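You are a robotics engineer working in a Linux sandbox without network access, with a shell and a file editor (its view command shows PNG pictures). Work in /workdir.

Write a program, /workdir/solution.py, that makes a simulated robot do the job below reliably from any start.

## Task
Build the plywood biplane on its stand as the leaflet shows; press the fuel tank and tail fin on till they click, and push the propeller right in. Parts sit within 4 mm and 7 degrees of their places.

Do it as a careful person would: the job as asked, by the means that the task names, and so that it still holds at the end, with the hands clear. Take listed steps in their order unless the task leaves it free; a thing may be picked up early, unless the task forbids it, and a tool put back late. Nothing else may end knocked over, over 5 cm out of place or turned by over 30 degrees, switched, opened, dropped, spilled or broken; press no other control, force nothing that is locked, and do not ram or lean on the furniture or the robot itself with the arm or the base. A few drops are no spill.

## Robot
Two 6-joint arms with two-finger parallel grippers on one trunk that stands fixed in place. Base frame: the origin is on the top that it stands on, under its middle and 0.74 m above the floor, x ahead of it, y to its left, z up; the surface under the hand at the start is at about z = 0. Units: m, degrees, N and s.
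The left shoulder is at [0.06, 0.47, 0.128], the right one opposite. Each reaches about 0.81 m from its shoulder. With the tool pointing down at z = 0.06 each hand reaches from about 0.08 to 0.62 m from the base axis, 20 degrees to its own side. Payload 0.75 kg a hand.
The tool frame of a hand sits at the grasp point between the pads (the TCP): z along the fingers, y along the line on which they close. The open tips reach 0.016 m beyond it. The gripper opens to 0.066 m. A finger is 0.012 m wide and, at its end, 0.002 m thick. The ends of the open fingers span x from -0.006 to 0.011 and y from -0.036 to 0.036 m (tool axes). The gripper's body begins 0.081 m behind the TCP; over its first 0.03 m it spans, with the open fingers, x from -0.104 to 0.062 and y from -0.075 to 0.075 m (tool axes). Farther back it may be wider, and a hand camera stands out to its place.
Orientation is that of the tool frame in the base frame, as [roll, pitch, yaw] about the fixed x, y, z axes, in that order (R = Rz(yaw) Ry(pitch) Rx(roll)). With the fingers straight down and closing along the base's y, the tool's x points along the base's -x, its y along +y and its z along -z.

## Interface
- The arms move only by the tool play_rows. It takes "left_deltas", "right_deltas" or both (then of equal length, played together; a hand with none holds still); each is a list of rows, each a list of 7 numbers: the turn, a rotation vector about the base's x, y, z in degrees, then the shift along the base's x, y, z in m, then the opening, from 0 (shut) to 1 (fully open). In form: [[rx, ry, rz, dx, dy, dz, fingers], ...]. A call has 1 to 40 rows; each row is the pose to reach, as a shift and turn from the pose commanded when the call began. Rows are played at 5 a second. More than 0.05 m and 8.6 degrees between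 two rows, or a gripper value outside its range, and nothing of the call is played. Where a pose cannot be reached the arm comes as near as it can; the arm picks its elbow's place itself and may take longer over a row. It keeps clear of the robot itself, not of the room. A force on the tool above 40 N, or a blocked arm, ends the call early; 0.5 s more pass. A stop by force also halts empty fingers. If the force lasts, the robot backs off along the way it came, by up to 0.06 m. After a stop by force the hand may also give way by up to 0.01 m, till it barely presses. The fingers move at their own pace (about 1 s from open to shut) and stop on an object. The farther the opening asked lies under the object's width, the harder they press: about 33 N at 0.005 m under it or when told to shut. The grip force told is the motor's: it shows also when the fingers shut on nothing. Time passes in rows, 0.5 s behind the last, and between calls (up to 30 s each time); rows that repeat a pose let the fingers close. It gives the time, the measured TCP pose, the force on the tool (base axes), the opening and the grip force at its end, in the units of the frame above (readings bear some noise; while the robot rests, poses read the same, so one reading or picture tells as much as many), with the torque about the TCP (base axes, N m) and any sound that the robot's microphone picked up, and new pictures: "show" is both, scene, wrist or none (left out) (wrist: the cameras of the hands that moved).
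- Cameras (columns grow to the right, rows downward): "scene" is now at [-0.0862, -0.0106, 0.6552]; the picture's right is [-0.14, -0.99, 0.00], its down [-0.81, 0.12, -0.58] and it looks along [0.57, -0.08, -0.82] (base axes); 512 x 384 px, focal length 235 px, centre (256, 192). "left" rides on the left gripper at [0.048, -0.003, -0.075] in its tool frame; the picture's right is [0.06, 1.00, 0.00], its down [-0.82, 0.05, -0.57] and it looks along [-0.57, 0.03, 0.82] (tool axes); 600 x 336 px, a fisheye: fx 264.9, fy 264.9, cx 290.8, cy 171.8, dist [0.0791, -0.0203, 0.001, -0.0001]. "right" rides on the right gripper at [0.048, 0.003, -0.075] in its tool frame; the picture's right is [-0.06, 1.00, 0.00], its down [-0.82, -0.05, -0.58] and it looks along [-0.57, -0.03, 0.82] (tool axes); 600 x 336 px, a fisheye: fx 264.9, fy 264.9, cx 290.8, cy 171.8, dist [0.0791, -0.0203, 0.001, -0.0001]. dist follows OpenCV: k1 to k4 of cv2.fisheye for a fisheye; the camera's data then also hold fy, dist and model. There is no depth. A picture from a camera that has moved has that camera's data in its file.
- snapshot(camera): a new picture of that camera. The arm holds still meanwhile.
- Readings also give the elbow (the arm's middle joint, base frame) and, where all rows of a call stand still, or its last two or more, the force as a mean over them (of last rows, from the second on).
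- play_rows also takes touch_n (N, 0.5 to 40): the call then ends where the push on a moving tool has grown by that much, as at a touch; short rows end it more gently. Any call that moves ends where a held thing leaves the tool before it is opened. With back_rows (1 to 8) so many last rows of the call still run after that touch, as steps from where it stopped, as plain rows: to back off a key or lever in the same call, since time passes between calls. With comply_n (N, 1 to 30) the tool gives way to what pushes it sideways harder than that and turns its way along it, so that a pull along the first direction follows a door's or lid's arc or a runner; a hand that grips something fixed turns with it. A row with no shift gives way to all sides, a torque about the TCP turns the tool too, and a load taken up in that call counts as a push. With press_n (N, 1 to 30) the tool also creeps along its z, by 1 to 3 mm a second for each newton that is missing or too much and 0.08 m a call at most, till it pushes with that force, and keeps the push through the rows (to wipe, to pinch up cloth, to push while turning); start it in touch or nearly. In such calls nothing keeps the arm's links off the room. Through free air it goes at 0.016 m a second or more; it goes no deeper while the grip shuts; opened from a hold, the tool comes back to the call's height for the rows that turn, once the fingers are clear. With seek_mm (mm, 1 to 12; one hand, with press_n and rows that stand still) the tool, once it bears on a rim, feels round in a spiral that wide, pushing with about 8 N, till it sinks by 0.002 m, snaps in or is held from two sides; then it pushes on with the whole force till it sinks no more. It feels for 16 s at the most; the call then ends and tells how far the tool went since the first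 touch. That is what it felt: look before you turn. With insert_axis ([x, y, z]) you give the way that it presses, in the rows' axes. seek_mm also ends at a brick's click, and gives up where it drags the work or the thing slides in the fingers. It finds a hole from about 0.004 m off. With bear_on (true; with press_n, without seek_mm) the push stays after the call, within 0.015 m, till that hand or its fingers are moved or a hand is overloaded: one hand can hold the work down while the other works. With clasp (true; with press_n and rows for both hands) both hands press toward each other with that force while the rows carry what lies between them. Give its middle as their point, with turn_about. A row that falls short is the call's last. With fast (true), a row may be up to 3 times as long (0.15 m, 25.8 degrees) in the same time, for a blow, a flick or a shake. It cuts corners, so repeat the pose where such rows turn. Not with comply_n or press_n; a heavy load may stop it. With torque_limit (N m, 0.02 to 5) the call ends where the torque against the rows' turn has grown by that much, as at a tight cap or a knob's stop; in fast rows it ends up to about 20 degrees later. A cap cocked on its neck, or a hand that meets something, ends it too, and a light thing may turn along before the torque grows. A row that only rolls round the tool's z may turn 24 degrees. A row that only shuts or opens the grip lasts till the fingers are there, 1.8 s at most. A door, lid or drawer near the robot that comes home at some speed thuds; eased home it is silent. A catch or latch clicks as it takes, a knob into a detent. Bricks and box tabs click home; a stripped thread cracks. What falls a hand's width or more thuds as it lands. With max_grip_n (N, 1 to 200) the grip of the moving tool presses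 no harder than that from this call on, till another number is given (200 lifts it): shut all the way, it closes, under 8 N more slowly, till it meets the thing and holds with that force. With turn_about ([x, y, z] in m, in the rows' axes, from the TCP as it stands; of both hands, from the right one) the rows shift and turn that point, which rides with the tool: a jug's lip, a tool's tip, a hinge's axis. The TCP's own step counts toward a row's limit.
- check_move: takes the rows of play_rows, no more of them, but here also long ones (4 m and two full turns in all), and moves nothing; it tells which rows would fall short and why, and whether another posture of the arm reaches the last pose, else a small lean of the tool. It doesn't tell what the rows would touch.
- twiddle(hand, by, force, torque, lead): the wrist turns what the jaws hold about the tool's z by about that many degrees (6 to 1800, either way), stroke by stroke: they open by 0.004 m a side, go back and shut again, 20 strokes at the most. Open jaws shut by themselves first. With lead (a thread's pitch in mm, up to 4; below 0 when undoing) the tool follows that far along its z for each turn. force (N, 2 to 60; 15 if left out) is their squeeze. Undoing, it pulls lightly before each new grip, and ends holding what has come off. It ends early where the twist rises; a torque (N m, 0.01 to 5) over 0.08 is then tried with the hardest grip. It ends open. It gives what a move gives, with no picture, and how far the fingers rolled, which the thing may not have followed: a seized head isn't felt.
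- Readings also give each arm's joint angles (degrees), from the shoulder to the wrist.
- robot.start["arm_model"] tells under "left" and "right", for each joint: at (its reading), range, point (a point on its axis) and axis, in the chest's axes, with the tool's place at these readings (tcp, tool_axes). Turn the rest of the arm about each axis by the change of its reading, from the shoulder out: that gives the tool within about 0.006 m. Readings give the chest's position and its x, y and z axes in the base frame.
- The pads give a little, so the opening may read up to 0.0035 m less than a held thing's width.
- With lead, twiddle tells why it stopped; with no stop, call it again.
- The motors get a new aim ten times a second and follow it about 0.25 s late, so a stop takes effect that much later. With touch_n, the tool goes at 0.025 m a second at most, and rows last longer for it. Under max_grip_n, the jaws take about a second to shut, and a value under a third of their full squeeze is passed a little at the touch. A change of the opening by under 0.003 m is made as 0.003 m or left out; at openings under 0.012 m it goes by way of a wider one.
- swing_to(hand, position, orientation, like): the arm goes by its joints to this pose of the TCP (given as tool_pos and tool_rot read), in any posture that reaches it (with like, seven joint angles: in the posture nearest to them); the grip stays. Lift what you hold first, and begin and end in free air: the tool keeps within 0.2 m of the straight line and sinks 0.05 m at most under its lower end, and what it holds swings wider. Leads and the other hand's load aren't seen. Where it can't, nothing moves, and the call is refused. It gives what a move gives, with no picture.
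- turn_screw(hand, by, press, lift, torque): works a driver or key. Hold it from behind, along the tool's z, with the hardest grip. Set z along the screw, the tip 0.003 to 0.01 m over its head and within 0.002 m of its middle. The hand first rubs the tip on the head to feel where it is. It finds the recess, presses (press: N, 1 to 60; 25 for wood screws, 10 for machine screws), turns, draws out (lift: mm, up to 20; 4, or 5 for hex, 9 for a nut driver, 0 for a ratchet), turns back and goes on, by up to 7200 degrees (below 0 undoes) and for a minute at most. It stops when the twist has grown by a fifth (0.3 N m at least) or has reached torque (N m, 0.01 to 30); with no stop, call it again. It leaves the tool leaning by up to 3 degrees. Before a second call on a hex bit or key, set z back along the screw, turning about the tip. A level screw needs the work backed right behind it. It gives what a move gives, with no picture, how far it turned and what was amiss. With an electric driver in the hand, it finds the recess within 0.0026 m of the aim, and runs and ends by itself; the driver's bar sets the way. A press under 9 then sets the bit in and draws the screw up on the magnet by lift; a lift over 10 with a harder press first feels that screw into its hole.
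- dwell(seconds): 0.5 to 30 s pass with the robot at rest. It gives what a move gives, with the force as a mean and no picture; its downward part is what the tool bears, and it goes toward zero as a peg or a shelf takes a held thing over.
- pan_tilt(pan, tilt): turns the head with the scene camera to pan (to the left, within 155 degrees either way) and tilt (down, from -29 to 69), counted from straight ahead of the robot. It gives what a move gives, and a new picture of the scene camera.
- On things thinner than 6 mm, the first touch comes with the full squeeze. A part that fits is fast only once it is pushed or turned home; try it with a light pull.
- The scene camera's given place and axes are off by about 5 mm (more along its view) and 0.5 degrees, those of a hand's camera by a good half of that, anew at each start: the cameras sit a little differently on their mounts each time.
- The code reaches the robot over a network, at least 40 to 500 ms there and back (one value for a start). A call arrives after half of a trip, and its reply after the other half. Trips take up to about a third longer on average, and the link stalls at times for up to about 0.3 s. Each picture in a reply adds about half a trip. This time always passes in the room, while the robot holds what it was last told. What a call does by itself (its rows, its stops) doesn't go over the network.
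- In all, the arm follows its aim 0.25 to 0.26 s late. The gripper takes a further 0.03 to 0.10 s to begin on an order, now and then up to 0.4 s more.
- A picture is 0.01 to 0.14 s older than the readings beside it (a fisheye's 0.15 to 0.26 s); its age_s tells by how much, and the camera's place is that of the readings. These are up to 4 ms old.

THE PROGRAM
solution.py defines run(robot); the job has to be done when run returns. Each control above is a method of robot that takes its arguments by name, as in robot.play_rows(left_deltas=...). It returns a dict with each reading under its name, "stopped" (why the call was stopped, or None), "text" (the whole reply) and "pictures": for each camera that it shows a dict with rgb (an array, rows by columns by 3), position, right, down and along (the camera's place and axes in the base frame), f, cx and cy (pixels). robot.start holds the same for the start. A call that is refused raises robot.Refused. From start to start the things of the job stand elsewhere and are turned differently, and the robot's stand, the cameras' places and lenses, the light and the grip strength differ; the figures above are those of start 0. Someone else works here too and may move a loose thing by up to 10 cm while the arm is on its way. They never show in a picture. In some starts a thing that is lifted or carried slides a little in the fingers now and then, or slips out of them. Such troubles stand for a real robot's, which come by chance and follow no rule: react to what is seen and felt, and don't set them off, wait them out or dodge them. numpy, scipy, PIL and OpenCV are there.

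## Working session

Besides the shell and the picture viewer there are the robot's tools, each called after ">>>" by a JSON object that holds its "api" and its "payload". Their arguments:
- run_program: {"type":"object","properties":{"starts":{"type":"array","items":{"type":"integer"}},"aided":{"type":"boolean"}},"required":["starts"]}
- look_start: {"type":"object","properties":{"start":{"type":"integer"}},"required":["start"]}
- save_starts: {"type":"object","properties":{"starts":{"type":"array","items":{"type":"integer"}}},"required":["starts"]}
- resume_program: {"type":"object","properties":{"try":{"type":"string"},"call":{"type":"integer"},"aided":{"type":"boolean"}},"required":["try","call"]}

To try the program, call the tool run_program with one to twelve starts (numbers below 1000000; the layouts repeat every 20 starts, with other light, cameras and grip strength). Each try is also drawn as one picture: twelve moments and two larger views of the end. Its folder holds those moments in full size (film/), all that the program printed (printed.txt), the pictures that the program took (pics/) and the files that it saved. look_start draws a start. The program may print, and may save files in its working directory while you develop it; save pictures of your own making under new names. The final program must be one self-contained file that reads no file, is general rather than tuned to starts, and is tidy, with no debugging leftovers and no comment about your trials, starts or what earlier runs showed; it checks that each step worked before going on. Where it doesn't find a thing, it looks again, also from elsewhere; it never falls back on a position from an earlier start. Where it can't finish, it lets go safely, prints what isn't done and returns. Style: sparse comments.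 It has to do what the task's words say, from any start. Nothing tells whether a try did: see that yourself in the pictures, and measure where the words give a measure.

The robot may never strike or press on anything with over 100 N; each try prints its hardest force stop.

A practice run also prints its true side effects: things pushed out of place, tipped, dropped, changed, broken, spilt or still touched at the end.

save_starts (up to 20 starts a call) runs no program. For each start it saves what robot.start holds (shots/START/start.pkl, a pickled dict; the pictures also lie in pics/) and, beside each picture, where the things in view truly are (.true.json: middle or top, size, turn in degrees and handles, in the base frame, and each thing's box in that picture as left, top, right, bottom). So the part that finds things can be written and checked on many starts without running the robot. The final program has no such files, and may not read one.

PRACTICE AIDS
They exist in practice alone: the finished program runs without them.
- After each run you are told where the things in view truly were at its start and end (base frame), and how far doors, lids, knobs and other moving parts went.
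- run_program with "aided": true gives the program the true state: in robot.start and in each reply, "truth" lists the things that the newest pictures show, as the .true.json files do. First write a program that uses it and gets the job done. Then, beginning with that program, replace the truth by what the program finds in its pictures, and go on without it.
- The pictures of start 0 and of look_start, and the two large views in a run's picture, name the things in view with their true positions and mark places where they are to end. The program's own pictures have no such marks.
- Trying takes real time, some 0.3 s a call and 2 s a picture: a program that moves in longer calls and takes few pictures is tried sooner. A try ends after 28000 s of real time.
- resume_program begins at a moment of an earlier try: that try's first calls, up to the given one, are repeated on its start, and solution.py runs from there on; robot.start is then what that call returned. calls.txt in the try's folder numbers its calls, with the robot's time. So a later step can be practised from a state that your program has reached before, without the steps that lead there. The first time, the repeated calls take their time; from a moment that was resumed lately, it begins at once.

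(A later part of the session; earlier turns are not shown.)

View /workdir/tmp/a.png

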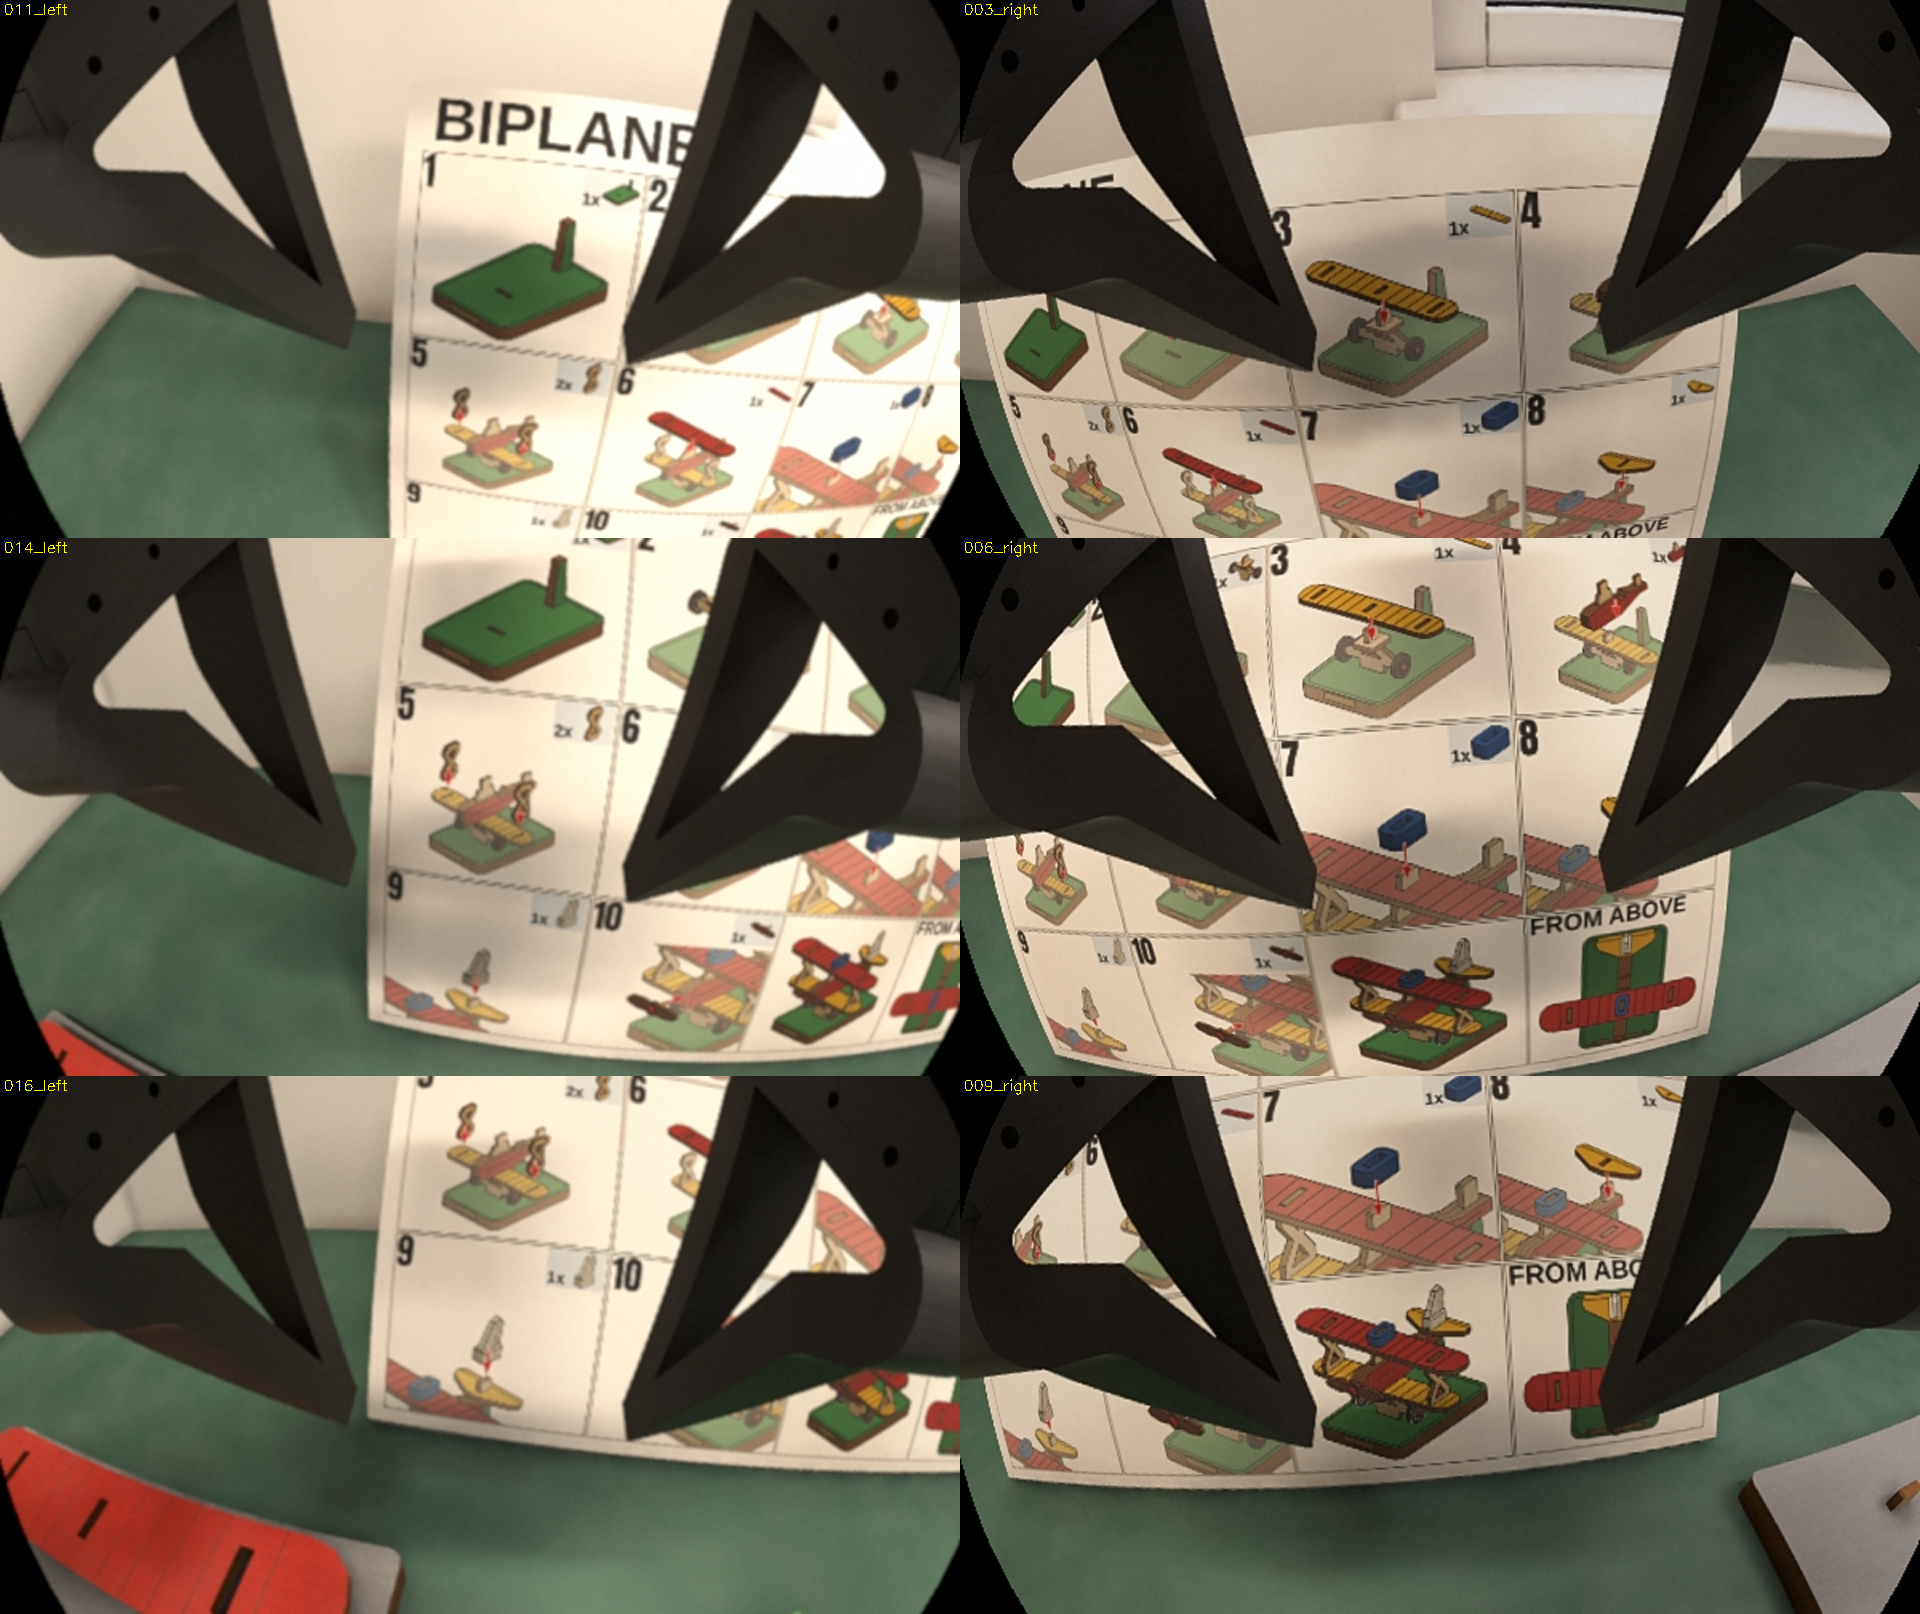

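```bash
cd /workdir; cat > tmp/k.py <<'E'
import pickle, numpy as np
from scipy.spatial.transform import Rotation as Rot
np.set_printoptions(precision=4,suppress=True,linewidth=150)
def fk(m,q):
    R=np.eye(3);t=np.zeros(3);pts=[];axs=[]
    for i in range(7):
        a=np.array(m['axis'][i]);p=np.array(m['point'][i])
        pts.append(R@p+t);axs.append(R@a)
        if np.linalg.norm(a)<.5: continue
        Ri=Rot.from_rotvec(a/np.linalg.norm(a)*np.radians(q[i]-m['at'][i])).as_matrix()
        t=t+R@(p-Ri@p);R=R@Ri
    return R@np.array(m['tcp'])+t,R@np.array(m['tool_axes']).T,np.array(pts),np.array(axs)
for st in (0,1,5):
  s=pickle.load(open(f'shots/{st}/start.pkl','rb'))
  for h in('left','right'):
    p,R,pts,axs=fk(s['arm_model'][h],[0]*7)
    print(st,h,p);print(np.hstack([pts,axs]));print(R)
s=pickle.load(open('shots/0/start.pkl','rb'))
for r in pickle.load(open('runs/003_start0/log.pkl','rb')):
    for h in r['pictures']:
        p,R,_,_=fk(s['arm_model'][h],r[h+'_joint angles'])
        Rr=Rot.from_euler('xyz',r[h+'_tool_rot'],degrees=True).as_matrix()
        pc=r['pictures'][h]
        print(h,(p+r['chest position']-r[h+'_tool_pos'])*1000,Rot.from_matrix(R@Rr.T).as_rotvec(degrees=True), Rr.T@(pc['position']-r[h+'_tool_pos']),Rr.T@pc['along'],Rr.T@pc['right'])
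for i in range(20):
  s=pickle.load(open(f'shots/{i}/start.pkl','rb'))
  for h in('left','right'):
    pc=s['pictures'][h];Rr=Rot.from_euler('xyz',s[h+'_tool_rot'],degrees=True).as_matrix()
    print(i,h,pc['f'],pc['cx'],pc['cy'],pc['dist'],pc['rgb'].shape,Rr.T@(pc['position']-s[h+'_tool_pos']),Rr.T@pc['along'],Rr.T@pc['right'])
  pc=s['pictures']['scene'];print('   ',pc['position'],pc['f'],s['head pan, tilt'],s['chest position'])
E
python3 tmp/k.py
```

```text
0 left [0.1195 0.47   0.7998]
[[ 0.06    0.47   -0.048   0.      0.     -1.    ]
 [ 0.06    0.47    0.     -0.      1.      0.    ]
 [ 0.06    0.47    0.      0.      0.      0.    ]
 [ 0.1195  0.47    0.3001 -0.      1.      0.    ]
 [ 0.1196  0.47    0.5001  0.      0.     -1.    ]
 [ 0.1196  0.47    0.6001 -0.0001  1.     -0.    ]
 [ 0.1196  0.47    0.7048  0.0001  0.0001 -1.    ]]
[[ 1.      0.0006 -0.0009]
 [-0.0007  1.     -0.0001]
 [ 0.001   0.      1.    ]]
0 right [ 0.1195 -0.47    0.7998]
[[ 0.06   -0.47   -0.048   0.      0.      1.    ]
 [ 0.06   -0.47    0.     -0.0001  1.      0.    ]
 [ 0.06   -0.47    0.      0.      0.      0.    ]
 [ 0.1195 -0.47    0.3001 -0.0001  1.     -0.    ]
 [ 0.1195 -0.47    0.5    -0.0001 -0.      1.    ]
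 [ 0.1195 -0.47    0.6001 -0.0001  1.      0.    ]
 [ 0.1196 -0.4699  0.7048 -0.0001  0.      1.    ]]
[[ 1.     -0.0009 -0.0009]
 [ 0.0008  1.      0.    ]
 [ 0.0009 -0.      1.    ]]
1 left [0.1195 0.47   0.7998]
[[ 0.06    0.47   -0.048   0.      0.     -1.    ]
 [ 0.06    0.47   -0.     -0.0001  1.      0.    ]
 [ 0.06    0.47   -0.      0.      0.      0.    ]
 [ 0.1196  0.47    0.3001 -0.0001  1.     -0.    ]
 [ 0.1196  0.47    0.5     0.      0.     -0.9999]
 [ 0.1196  0.47    0.6    -0.0001  1.     -0.    ]
 [ 0.1196  0.47    0.7048 -0.     -0.0001 -1.    ]]
[[ 1.      0.0006 -0.0008]
 [-0.0006  1.      0.0001]
 [ 0.0008 -0.      1.    ]]
1 right [ 0.1193 -0.47    0.7998]
[[ 0.06   -0.47   -0.048   0.      0.      1.    ]
 [ 0.06   -0.47   -0.      0.0001  1.      0.    ]
 [ 0.06   -0.47   -0.      0.      0.      0.    ]
 [ 0.1195 -0.47    0.3     0.0001  1.     -0.    ]
 [ 0.1195 -0.47    0.5    -0.0001 -0.      1.    ]
 [ 0.1194 -0.47    0.6     0.0001  1.      0.    ]
 [ 0.1194 -0.47    0.7049 -0.0001 -0.0001  1.    ]]
[[ 1.     -0.0007 -0.0009]
 [ 0.0008  1.     -0.0001]
 [ 0.0009  0.0001  1.    ]]
5 left [0.1195 0.4701 0.7998]
[[ 0.06    0.47   -0.048   0.      0.     -1.    ]
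 [ 0.06    0.47    0.      0.0001  1.      0.    ]
 [ 0.06    0.47    0.      0.      0.      0.    ]
 [ 0.1195  0.4699  0.3     0.0001  1.     -0.    ]
 [ 0.1196  0.47    0.5001 -0.     -0.0001 -1.    ]
 [ 0.1195  0.47    0.6001  0.0001  1.     -0.0001]
 [ 0.1195  0.47    0.7048 -0.     -0.0001 -1.    ]]
[[ 1.      0.0009 -0.0008]
 [-0.001   1.      0.0001]
 [ 0.0008 -0.0001  1.    ]]
5 right [ 0.1194 -0.4701  0.7998]
[[ 0.06   -0.47   -0.048   0.      0.      1.    ]
 [ 0.06   -0.47    0.     -0.      1.      0.    ]
 [ 0.06   -0.47    0.      0.      0.      0.    ]
 [ 0.1195 -0.47    0.3001 -0.      1.      0.    ]
 [ 0.1196 -0.4701  0.5    -0.     -0.      1.    ]
 [ 0.1195 -0.47    0.6    -0.      1.      0.    ]
 [ 0.1195 -0.47    0.7048  0.     -0.0001  1.    ]]
[[ 1.     -0.0007 -0.0008]
 [ 0.0008  1.     -0.0001]
 [ 0.0007  0.0001  1.    ]]
right [-0.2169  0.2817 -0.1963] [ 0.023   0.0216 -0.0223] [ 0.0476  0.0034 -0.0747] [-0.5739 -0.0346  0.8182] [-0.0598  0.9982  0.0001]
right [-0.1258  0.0729 -0.0919] [-0.0164  0.0225  0.0469] [ 0.0475  0.0031 -0.0748] [-0.5749 -0.0338  0.8176] [-0.0586  0.9982  0.    ]
right [-0.4328  0.5001  0.6363] [ 0.0505 -0.1069  0.0054] [ 0.0476  0.0033 -0.0751] [-0.5746 -0.0346  0.8177] [-0.0598  0.9982  0.0001]
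right [-0.5551  0.0454 -0.2729] [-0.0086  0.029  -0.0954] [ 0.0478  0.0035 -0.0748] [-0.5739 -0.0349  0.8181] [-0.0599  0.9982  0.0007]
right [-0.1111  0.1187  0.1585] [ 0.0499 -0.0533 -0.0575] [ 0.0478  0.0034 -0.0747] [-0.5745 -0.0341  0.8178] [-0.0588  0.9983  0.0002]
right [ 0.1524  0.0257 -0.445 ] [ 0.0057 -0.0026 -0.02  ] [ 0.0473  0.0036 -0.075 ] [-0.5744 -0.0334  0.8179] [-0.0588  0.9982 -0.0005]
left [-0.4366  0.0984 -0.0371] [0.0184 0.0134 0.0203] [ 0.0484 -0.0027 -0.0753] [-0.5744  0.0352  0.8177] [ 0.0606  0.9981 -0.0004]
left [-0.0206  0.2904 -0.1652] [0.071  0.0243 0.0199] [ 0.0482 -0.0029 -0.0752] [-0.5733  0.0345  0.8186] [ 0.0597  0.9982 -0.0003]
left [0.1913 0.2835 0.1557] [-0.0019 -0.0925 -0.0402] [ 0.0483 -0.0028 -0.075 ] [-0.5744  0.0341  0.8179] [0.0598 0.9983 0.0003]
left [-0.0479  0.2159 -0.3739] [-0.0129 -0.0395 -0.0215] [ 0.0486 -0.0026 -0.0751] [-0.5746  0.0339  0.8176] [0.0601 0.9981 0.0009]
left [-0.3089 -0.1254 -0.2267] [-0.0304  0.0493 -0.0458] [ 0.0481 -0.0029 -0.0752] [-0.5739  0.0343  0.8182] [0.0599 0.9982 0.0003]
left [-0.3442  0.1247 -0.3665] [ 0.0508  0.0539 -0.0478] [ 0.048  -0.0028 -0.0751] [-0.5745  0.0342  0.8179] [0.0601 0.9982 0.0004]
0 left 264.9 290.8 171.8 [ 0.0791 -0.0203  0.001  -0.0001] (336, 600, 3) [ 0.0479 -0.0027 -0.075 ] [-0.5741  0.0347  0.818 ] [ 0.0598  0.9983 -0.0002]
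0 right 264.9 290.8 171.8 [ 0.0791 -0.0203  0.001  -0.0001] (336, 600, 3) [ 0.0475  0.0033 -0.0748] [-0.5747 -0.0348  0.8177] [-0.0592  0.9982  0.0009]
    [-0.0862 -0.0106  0.6552] 234.6 [-8.1, 54.7] [-0.0002, 0.0002, 0.128]
1 left 264.9 290.8 171.8 [ 0.0791 -0.0203  0.001  -0.0001] (336, 600, 3) [ 0.0483 -0.0028 -0.0747] [-0.5757  0.0352  0.817 ] [ 0.0594  0.9983 -0.0011]
1 right 264.9 290.8 171.8 [ 0.0791 -0.0203  0.001  -0.0001] (336, 600, 3) [ 0.0477  0.0036 -0.0746] [-0.5755 -0.0352  0.8171] [-0.0619  0.998  -0.0008]
    [-0.0823  0.0049  0.6594] 230.3 [3.7, 51.4] [-0.0001, -0.0, 0.1281]
2 left 264.9 290.8 171.8 [ 0.0791 -0.0203  0.001  -0.0001] (336, 600, 3) [ 0.0467 -0.0027 -0.0745] [-0.574   0.0374  0.818 ] [ 0.0616  0.9981 -0.0024]
2 right 264.9 290.8 171.8 [ 0.0791 -0.0203  0.001  -0.0001] (336, 600, 3) [ 0.0475  0.0022 -0.0744] [-0.5741 -0.0315  0.8181] [-0.059   0.9982 -0.0029]
    [-0.094   0.0078  0.6465] 265.1 [6.7, 61.7] [-0.0001, -0.0002, 0.1281]
3 left 264.9 290.8 171.8 [ 0.0791 -0.0203  0.001  -0.0001] (336, 600, 3) [ 0.0475 -0.0033 -0.075 ] [-0.5742  0.0355  0.8179] [ 0.0615  0.9981 -0.0002]
3 right 264.9 290.8 171.8 [ 0.0791 -0.0203  0.001  -0.0001] (336, 600, 3) [ 0.0484  0.0028 -0.0746] [-0.5744 -0.0336  0.8179] [-0.0583  0.9983  0.    ]
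    [-0.0858  0.0021  0.6549] 225.8 [1.6, 54.9] [0.0001, -0.0002, 0.128]
4 left 264.9 290.8 171.8 [ 0.0791 -0.0203  0.001  -0.0001] (336, 600, 3) [ 0.0481 -0.0027 -0.0749] [-0.573   0.0356  0.8188] [ 0.0612  0.9981 -0.0005]
4 right 264.9 290.8 171.8 [ 0.0791 -0.0203  0.001  -0.0001] (336, 600, 3) [ 0.0472  0.0034 -0.0751] [-0.5717 -0.0343  0.8198] [-0.0584  0.9983  0.0012]
    [-0.0985 -0.0084  0.6427] 264.8 [-7.7, 65.1] [0.0001, -0.0001, 0.1281]
5 left 264.9 290.8 171.8 [ 0.0791 -0.0203  0.001  -0.0001] (336, 600, 3) [ 0.0475 -0.0036 -0.0748] [-0.5745  0.0348  0.8178] [ 0.0586  0.9983 -0.0013]
5 right 264.9 290.8 171.8 [ 0.0791 -0.0203  0.001  -0.0001] (336, 600, 3) [ 0.0481  0.0026 -0.0745] [-0.5741 -0.0343  0.8181] [-0.0595  0.9982  0.0002]
    [-0.0887  0.0068  0.6519] 197.3 [5.5, 57.2] [-0.0, 0.0001, 0.128]
6 left 264.9 290.8 171.8 [ 0.0791 -0.0203  0.001  -0.0001] (336, 600, 3) [ 0.0473 -0.0025 -0.0745] [-0.5738  0.0336  0.8183] [0.0599 0.9982 0.0009]
6 right 264.9 290.8 171.8 [ 0.0791 -0.0203  0.001  -0.0001] (336, 600, 3) [ 0.0471  0.0022 -0.0748] [-0.5738 -0.0355  0.8182] [-0.0608  0.9981  0.0007]
    [-0.0965  0.0074  0.6442] 254.8 [6.7, 63.6] [-0.0001, 0.0001, 0.128]
7 left 264.9 290.8 171.8 [ 0.0791 -0.0203  0.001  -0.0001] (336, 600, 3) [ 0.0481 -0.0028 -0.0747] [-0.5728  0.0348  0.8189] [ 0.0598  0.9982 -0.0006]
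7 right 264.9 290.8 171.8 [ 0.0791 -0.0203  0.001  -0.0001] (336, 600, 3) [ 0.0478  0.0035 -0.0748] [-0.5721 -0.0345  0.8194] [-0.0606  0.9982 -0.0004]
    [-0.0849  0.0114  0.657 ] 200.0 [8.6, 53.3] [-0.0, -0.0002, 0.128]
8 left 264.9 290.8 171.8 [ 0.0791 -0.0203  0.001  -0.0001] (336, 600, 3) [ 0.0476 -0.0023 -0.0749] [-0.5743  0.0353  0.8179] [ 0.0596  0.9982 -0.0013]
8 right 264.9 290.8 171.8 [ 0.0791 -0.0203  0.001  -0.0001] (336, 600, 3) [ 0.047   0.0028 -0.0747] [-0.5743 -0.0337  0.8179] [-0.059   0.9982 -0.0004]
    [-0.1002 -0.0006  0.6409] 253.5 [-0.5, 66.8] [-0.0001, -0.0001, 0.128]
9 left 264.9 290.8 171.8 [ 0.0791 -0.0203  0.001  -0.0001] (336, 600, 3) [ 0.0467 -0.0026 -0.0747] [-0.5738  0.033   0.8184] [0.0576 0.9984 0.0001]
9 right 264.9 290.8 171.8 [ 0.0791 -0.0203  0.001  -0.0001] (336, 600, 3) [ 0.0472  0.0024 -0.0749] [-0.5736 -0.0367  0.8183] [-0.0619  0.998   0.0012]
    [-0.0917 -0.0013  0.6484] 247.0 [-1.1, 60.1] [-0.0002, -0.0001, 0.1281]
10 left 264.9 290.8 171.8 [ 0.0791 -0.0203  0.001  -0.0001] (336, 600, 3) [ 0.0479 -0.0028 -0.0745] [-0.5751  0.0342  0.8174] [0.0595 0.9982 0.0001]
10 right 264.9 290.8 171.8 [ 0.0791 -0.0203  0.001  -0.0001] (336, 600, 3) [ 0.0478  0.0036 -0.0751] [-0.574  -0.0354  0.8181] [-0.0609  0.9981  0.0007]
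    [-0.096  -0.0112  0.6452] 247.6 [-9.9, 62.8] [0.0, -0.0001, 0.1278]
11 left 264.9 290.8 171.8 [ 0.0791 -0.0203  0.001  -0.0001] (336, 600, 3) [ 0.0481 -0.0028 -0.0748] [-0.5729  0.0348  0.8189] [0.061  0.9981 0.0003]
11 right 264.9 290.8 171.8 [ 0.0791 -0.0203  0.001  -0.0001] (336, 600, 3) [ 0.0473  0.0034 -0.0747] [-0.574  -0.0351  0.8182] [-0.0596  0.9982  0.0011]
    [-0.0952 -0.0059  0.6453] 216.4 [-5.2, 62.7] [-0.0001, 0.0, 0.1281]
12 left 264.9 290.8 171.8 [ 0.0791 -0.0203  0.001  -0.0001] (336, 600, 3) [ 0.0476 -0.0036 -0.0747] [-0.5745  0.033   0.8179] [0.0586 0.9982 0.0008]
12 right 264.9 290.8 171.8 [ 0.0791 -0.0203  0.001  -0.0001] (336, 600, 3) [ 0.0484  0.0033 -0.0746] [-0.5756 -0.0343  0.817 ] [-0.0595  0.9982 -0.0001]
    [-0.0803  0.0104  0.663 ] 249.3 [7.5, 48.9] [-0.0, -0.0, 0.1279]
13 left 264.9 290.8 171.8 [ 0.0791 -0.0203  0.001  -0.0001] (336, 600, 3) [ 0.048  -0.002  -0.0749] [-0.5754  0.0351  0.8171] [ 0.0589  0.9982 -0.0013]
13 right 264.9 290.8 171.8 [ 0.0791 -0.0203  0.001  -0.0001] (336, 600, 3) [ 0.0467  0.0032 -0.0747] [-0.5747 -0.0349  0.8176] [-0.0616  0.9981 -0.0006]
    [-0.0887 -0.0018  0.6516] 247.0 [-1.4, 57.5] [0.0002, -0.0, 0.128]
14 left 264.9 290.8 171.8 [ 0.0791 -0.0203  0.001  -0.0001] (336, 600, 3) [ 0.0456 -0.0032 -0.0731] [-0.5738  0.0355  0.8182] [ 0.0606  0.9982 -0.0008]
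14 right 264.9 290.8 171.8 [ 0.0791 -0.0203  0.001  -0.0001] (336, 600, 3) [ 0.048   0.0023 -0.0748] [-0.5742 -0.0342  0.818 ] [-0.0602  0.9982 -0.0005]
    [-0.0889  0.0089  0.6517] 234.3 [7.1, 57.3] [-0.0002, 0.0002, 0.1281]
15 left 264.9 290.8 171.8 [ 0.0791 -0.0203  0.001  -0.0001] (336, 600, 3) [ 0.0478 -0.0023 -0.0747] [-0.5746  0.0331  0.8178] [0.0584 0.9983 0.0006]
15 right 264.9 290.8 171.8 [ 0.0791 -0.0203  0.001  -0.0001] (336, 600, 3) [ 0.0469  0.0031 -0.0745] [-0.5748 -0.0363  0.8174] [-0.0609  0.9982  0.0015]
    [-0.0936 -0.0003  0.6465] 233.0 [-0.2, 61.7] [-0.0003, 0.0, 0.1281]
16 left 264.9 290.8 171.8 [ 0.0791 -0.0203  0.001  -0.0001] (336, 600, 3) [ 0.048  -0.0033 -0.0747] [-0.5752  0.0335  0.8173] [0.0605 0.9981 0.0018]
16 right 264.9 290.8 171.8 [ 0.0791 -0.0203  0.001  -0.0001] (336, 600, 3) [ 0.0475  0.0035 -0.0747] [-0.5745 -0.0345  0.8178] [-0.0591  0.9982  0.0007]
    [-0.0991  0.0033  0.6418] 194.3 [3.1, 65.9] [0.0001, 0.0, 0.128]
17 left 264.9 290.8 171.8 [ 0.0791 -0.0203  0.001  -0.0001] (336, 600, 3) [ 0.0478 -0.0025 -0.0748] [-0.5736  0.0342  0.8184] [ 0.0592  0.9983 -0.0003]
17 right 264.9 290.8 171.8 [ 0.0791 -0.0203  0.001  -0.0001] (336, 600, 3) [ 0.0472  0.0033 -0.0749] [-0.5736 -0.0337  0.8184] [-0.0605  0.9982 -0.0012]
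    [-0.1001  0.0109  0.6417] 218.9 [10.3, 66.0] [-0.0001, 0.0001, 0.1278]
18 left 264.9 290.8 171.8 [ 0.0791 -0.0203  0.001  -0.0001] (336, 600, 3) [ 0.0468 -0.0028 -0.0747] [-0.5743  0.0354  0.8179] [ 0.0606  0.9982 -0.0007]
18 right 264.9 290.8 171.8 [ 0.0791 -0.0203  0.001  -0.0001] (336, 600, 3) [ 0.0472  0.0022 -0.0748] [-0.5743 -0.034   0.818 ] [-0.0588  0.9982  0.0002]
    [-0.0921  0.0107  0.6488] 251.3 [8.9, 59.7] [-0.0, -0.0001, 0.128]
19 left 264.9 290.8 171.8 [ 0.0791 -0.0203  0.001  -0.0001] (336, 600, 3) [ 0.0473 -0.0034 -0.0745] [-0.5752  0.0337  0.8174] [0.0597 0.9982 0.0008]
19 right 264.9 290.8 171.8 [ 0.0791 -0.0203  0.001  -0.0001] (336, 600, 3) [ 0.0482  0.0025 -0.0747] [-0.5748 -0.0353  0.8175] [-0.0596  0.9982  0.0012]
    [-0.0859 -0.014   0.6562] 198.2 [-10.7, 53.8] [-0.0, 0.0001, 0.1279]
```

```bash
cd /workdir; mkdir -p lib; cat > lib/kin.py <<'E'
import numpy as np
from scipy.spatial.transform import Rotation as Rot

SHOULDER = {'left': np.array([0.06, 0.47, 0.128]), 'right': np.array([0.06, -0.47, 0.128])}
MIRROR = {'left': np.array([-1, 1, 1, -1, 1, -1.]), 'right': np.ones(6)}
QMIN = np.radians([-175, -104, 2, -175, -105, -175])
QMAX = np.radians([175, 70, 178, 175, 126, 175])
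ELBOW, FOREARM, HAND = np.array([0.05955, 0, 0.3]), 0.3, 0.1998

def rx(a): c, s = np.cos(a), np.sin(a); return np.array([[1, 0, 0], [0, c, -s], [0, s, c]])
def ry(a): c, s = np.cos(a), np.sin(a); return np.array([[c, 0, s], [0, 1, 0], [-s, 0, c]])
def rz(a): c, s = np.cos(a), np.sin(a); return np.array([[c, -s, 0], [s, c, 0], [0, 0, 1]])
def rpy(a): return Rot.from_euler('xyz', a, degrees=True).as_matrix()
def logR(R): return Rot.from_matrix(R).as_rotvec()
def expR(w): return Rot.from_rotvec(w).as_matrix()
def pose(R=None, p=(0, 0, 0)):
    T = np.eye(4); T[:3, 3] = p
    if R is not None: T[:3, :3] = R
    return T
def inv(T): return pose(T[:3, :3].T, -T[:3, :3].T @ T[:3, 3])
def wrap(a): return (a + np.pi) % (2 * np.pi) - np.pi

def chain(h, q):
    s = SHOULDER[h]
    R0 = rz(q[0]); R1 = R0 @ ry(q[1]); e = s + R1 @ ELBOW
    R2 = R1 @ ry(q[2]); w = e + R2[:, 2] * FOREARM
    R3 = R2 @ rz(q[3]); R4 = R3 @ ry(q[4]); R5 = R4 @ rz(q[5])
    T = pose(R5, w + R5[:, 2] * HAND)
    return T, np.array([s, s, e, w, w, w]), np.array([R0[:, 2], R0[:, 1], R0[:, 1], R2[:, 2], R3[:, 1], R4[:, 2]])
def fk(h, q): return chain(h, q)[0]
def jac(h, q):
    T, p, a = chain(h, q)
    return np.vstack([np.cross(a, T[:3, 3] - p).T, a.T])
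def ik(h, T, near=None):
    d = T[:3, 3] - T[:3, 2] * HAND - SHOULDER[h]
    q0 = np.arctan2(d[1], d[0]); r = np.hypot(d[0], d[1])
    L = np.linalg.norm(ELBOW); off = np.arctan2(ELBOW[0], ELBOW[2])
    c = (d @ d - L * L - FOREARM ** 2) / (2 * L * FOREARM)
    if abs(c) > 1: return None
    b = np.arccos(c)
    q1 = np.arctan2(r, d[2]) - np.arctan2(FOREARM * np.sin(b), L + FOREARM * np.cos(b)) - off
    q2 = b + off
    M = (rz(q0) @ ry(q1 + q2)).T @ T[:3, :3]
    q4 = np.arccos(np.clip(M[2, 2], -1, 1)); q3 = np.arctan2(M[1, 2], M[0, 2]); q5 = np.arctan2(M[2, 1], -M[2, 0])
    a = np.array([q0, q1, q2, q3, q4, q5]); b = np.array([q0, q1, q2, wrap(q3 + np.pi), -q4, wrap(q5 + np.pi)])
    if near is not None and abs(b[3] - near[3]) + abs(b[4] - near[4]) < abs(a[3] - near[3]) + abs(a[4] - near[4]): return b
    return a
def read_q(r, h): return np.radians(np.delete(r[h + '_joint angles'], 2)) * MIRROR[h]
def read_T(r, h): return pose(rpy(r[h + '_tool_rot']), r[h + '_tool_pos'])
E
cat > solution.py <<'E'
import sys, pickle; sys.path.insert(0,'/workdir/lib')
from kin import *
np.set_printoptions(precision=2,suppress=True,linewidth=170)
def run(robot):
    log=[]
    for h,p in (('right',[0.3,-0.15,0.2]),('left',[0.25,0.3,0.15])):
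        r=robot.swing_to(hand=h,position=p,orientation=[180,0,180]); print(r['text'] if h=='right' else '')
        C=pose(rpy([180,0,180]),p); q0=ik(h,C)
        def to(q,n=1,hold=1):
            nonlocal C
            N=fk(h,q); w=np.degrees(logR(N[:3,:3]@C[:3,:3].T)); d=N[:3,3]-C[:3,3]
            rows=[[float(x) for x in (*(w*k/n),*(d*k/n),1)] for k in list(range(1,n+1))+[n]*hold]
            r=robot.play_rows(**{h+'_deltas':rows}); C=N
            qa=ik(h,read_T(r,h)); tau=jac(h,qa).T@np.r_[r[h+'_contact_force'],r[h+'_torque']]
            print(h,'cmd',np.degrees(q-q0),'act',np.degrees(qa-q0),'lag',np.degrees(q-qa),'tau',tau)
            log.append((h,q,r))
        to(q0)
        for amp in (np.arange(1,9)*.25,2-np.arange(1,17)*.25,-2+np.arange(1,9)*.25):
            for a in amp: to(q0+np.radians(a))
        for a in (4,0,-4,0,4,0,-4,0): to(q0+np.radians(a),n=3)
        for a in (4,0,-4,0): to(q0+np.radians(a),n=12)
        for k in range(3): to(q0,hold=10)
    pickle.dump(log,open('log.pkl','wb'))
E
```

```text
(no output)
```

>>> {"api": "run_program", "payload": {"starts": [0]}}

```text
start 0: the program ran to its end; ended at 133 s after 98 calls; force stops 0; side effects: none; picture: runs/004_start0/film.png
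truly, at the start (base frame, m): biplane stand middle [0.252, -0.013, 0.041], turned 118.0 degrees; undercarriage middle [0.281, -0.161, 0.036], turned 176.0 degrees; lower wing middle [0.276, 0.263, 0.028], turned -91.0 degrees; fuselage middle [0.289, -0.547, 0.035], turned -94.0 degrees; wing strut middle [0.246, -0.377, 0.036], turned -93.0 degrees; wing strut middle [0.244, -0.415, 0.036], turned -93.0 degrees; upper wing middle [0.349, 0.262, 0.028], turned -91.0 degrees; tailplane middle [0.206, 0.336, 0.028], turned -91.0 degrees; propeller middle [0.258, -0.452, 0.043], turned -3.0 degrees; fuel tank middle [0.135, 0.202, 0.007], turned 89.0 degrees; tail fin middle [0.203, 0.177, 0.038], turned -1.0 degrees; wing parts board middle [0.281, 0.263, 0.013], turned -91.0 degrees; biplane leaflet middle [0.534, -0.045, 0.133], turned -93.0 degrees; fuselage parts board middle [0.293, -0.363, 0.025], turned -93.0 degrees
truly, at the end (base frame, m): biplane stand middle [0.252, -0.013, 0.041], turned 118.0 degrees; undercarriage middle [0.281, -0.161, 0.036], turned 176.0 degrees; lower wing middle [0.276, 0.263, 0.028], turned -91.0 degrees; fuselage middle [0.289, -0.547, 0.035], turned -94.0 degrees; wing strut middle [0.246, -0.377, 0.036], turned -93.0 degrees; wing strut middle [0.244, -0.415, 0.036], turned -93.0 degrees; upper wing middle [0.349, 0.262, 0.028], turned -91.0 degrees; tailplane middle [0.206, 0.336, 0.028], turned -91.0 degrees; propeller middle [0.258, -0.452, 0.043], turned -3.0 degrees; fuel tank middle [0.135, 0.202, 0.007], turned 89.0 degrees; tail fin middle [0.203, 0.177, 0.038], turned -1.0 degrees; wing parts board middle [0.281, 0.263, 0.013], turned -91.0 degrees; biplane leaflet middle [0.534, -0.045, 0.133], turned -93.0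 degrees; fuselage parts board middle [0.293, -0.363, 0.025], turned -93.0 degrees
] tau [-0.2  -0.64 -0.73 -0.29 -0.15 -0.09]
left cmd [0. 0. 0. 0. 0. 0.] act [-0.21  0.01  0.19 -0.06  0.02 -0.1 ] lag [ 0.21 -0.01 -0.19  0.06 -0.02  0.1 ] tau [-0.24 -0.69 -0.84 -0.27 -0.13 -0.05]
left cmd [4. 4. 4. 4. 4. 4.] act [3.63 4.19 3.93 3.61 3.69 3.53] lag [ 0.37 -0.19  0.07  0.39  0.31  0.47] tau [-0.09 -0.58 -1.15 -0.22 -0.25 -0.08]
left cmd [0. 0. 0. 0. 0. 0.] act [ 0.31  1.13  0.74 -0.02  0.26  0.14] lag [-0.31 -1.13 -0.74  0.02 -0.26 -0.14] tau [ 0.19  1.01  0.96  0.32 -0.05  0.09]
left cmd [-4. -4. -4. -4. -4. -4.] act [-4.07 -2.89 -3.73 -3.63 -3.1  -4.34] lag [ 0.07 -1.11 -0.27 -0.37 -0.9   0.34] tau [0.12 1.37 1.55 0.33 0.25 0.13]
left cmd [0. 0. 0. 0. 0. 0.] act [ 0.08 -0.05 -0.29 -0.35  0.58  0.38] lag [-0.08  0.05  0.29  0.35 -0.58 -0.38] tau [-0.31 -0.82 -1.36 -0.42 -0.41 -0.11]
left cmd [4. 4. 4. 4. 4. 4.] act [3.4  4.11 4.13 3.89 3.75 3.63] lag [ 0.6  -0.11 -0.13  0.11  0.25  0.37] tau [-0.17 -0.73 -0.87 -0.25 -0.03 -0.08]
left cmd [0. 0. 0. 0. 0. 0.] act [-0.37  1.22  0.58  0.04  0.4  -0.36] lag [ 0.37 -1.22 -0.58 -0.04 -0.4   0.36] tau [0.29 1.4  1.7  0.33 0.11 0.04]
left cmd [-4. -4. -4. -4. -4. -4.] act [-3.66 -3.38 -3.   -3.74 -3.58 -3.66] lag [-0.34 -0.62 -1.   -0.26 -0.42 -0.34] tau [0.29 1.35 1.42 0.34 0.17 0.08]
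left cmd [0. 0. 0. 0. 0. 0.] act [-0.03 -0.12  0.08 -0.28  0.33  0.05] lag [ 0.03  0.12 -0.08  0.28 -0.33 -0.05] tau [-0.32 -0.67 -0.94 -0.36 -0.17 -0.05]
left cmd [4. 4. 4. 4. 4. 4.] act [3.6  4.1  4.11 3.77 3.74 3.46] lag [ 0.4  -0.1  -0.11  0.23  0.26  0.54] tau [-0.32 -0.72 -0.82 -0.4  -0.03 -0.06]
left cmd [0. 0. 0. 0. 0. 0.] act [0.33 0.9  0.9  0.14 0.32 0.41] lag [-0.33 -0.9  -0.9  -0.14 -0.32 -0.41] tau [ 0.17  0.91  0.99  0.3  -0.03  0.11]
left cmd [-4. -4. -4. -4. -4. -4.] act [-3.82 -3.46 -3.07 -3.76 -3.94 -3.86] lag [-0.18 -0.54 -0.93 -0.24 -0.06 -0.14] tau [ 0.17  0.63 -0.02  0.23 -0.35  0.04]
left cmd [0. 0. 0. 0. 0. 0.] act [-0.27  0.18 -0.22 -0.07  0.11 -0.46] lag [ 0.27 -0.18  0.22  0.07 -0.11  0.46] tau [-0.33 -0.71 -1.01 -0.4  -0.18 -0.1 ]
left cmd [0. 0. 0. 0. 0. 0.] act [-0.19  0.18 -0.12 -0.14  0.09 -0.35] lag [ 0.19 -0.18  0.12  0.14 -0.09  0.35] tau [-0.16 -0.61 -0.92 -0.23 -0.16 -0.05]
left cmd [0. 0. 0. 0. 0. 0.] act [-0.19  0.19 -0.03 -0.06  0.05 -0.37] lag [ 0.19 -0.19  0.03  0.06 -0.05  0.37] tau [-0.26 -0.64 -0.87 -0.31 -0.11 -0.07]
left cmd [0. 0. 0. 0. 0. 0.] act [-0.18  0.24  0.01 -0.06  0.11 -0.36] lag [ 0.18 -0.24 -0.01  0.06 -0.11  0.36] tau [-0.07 -0.67 -0.75 -0.2  -0.   -0.07]
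```

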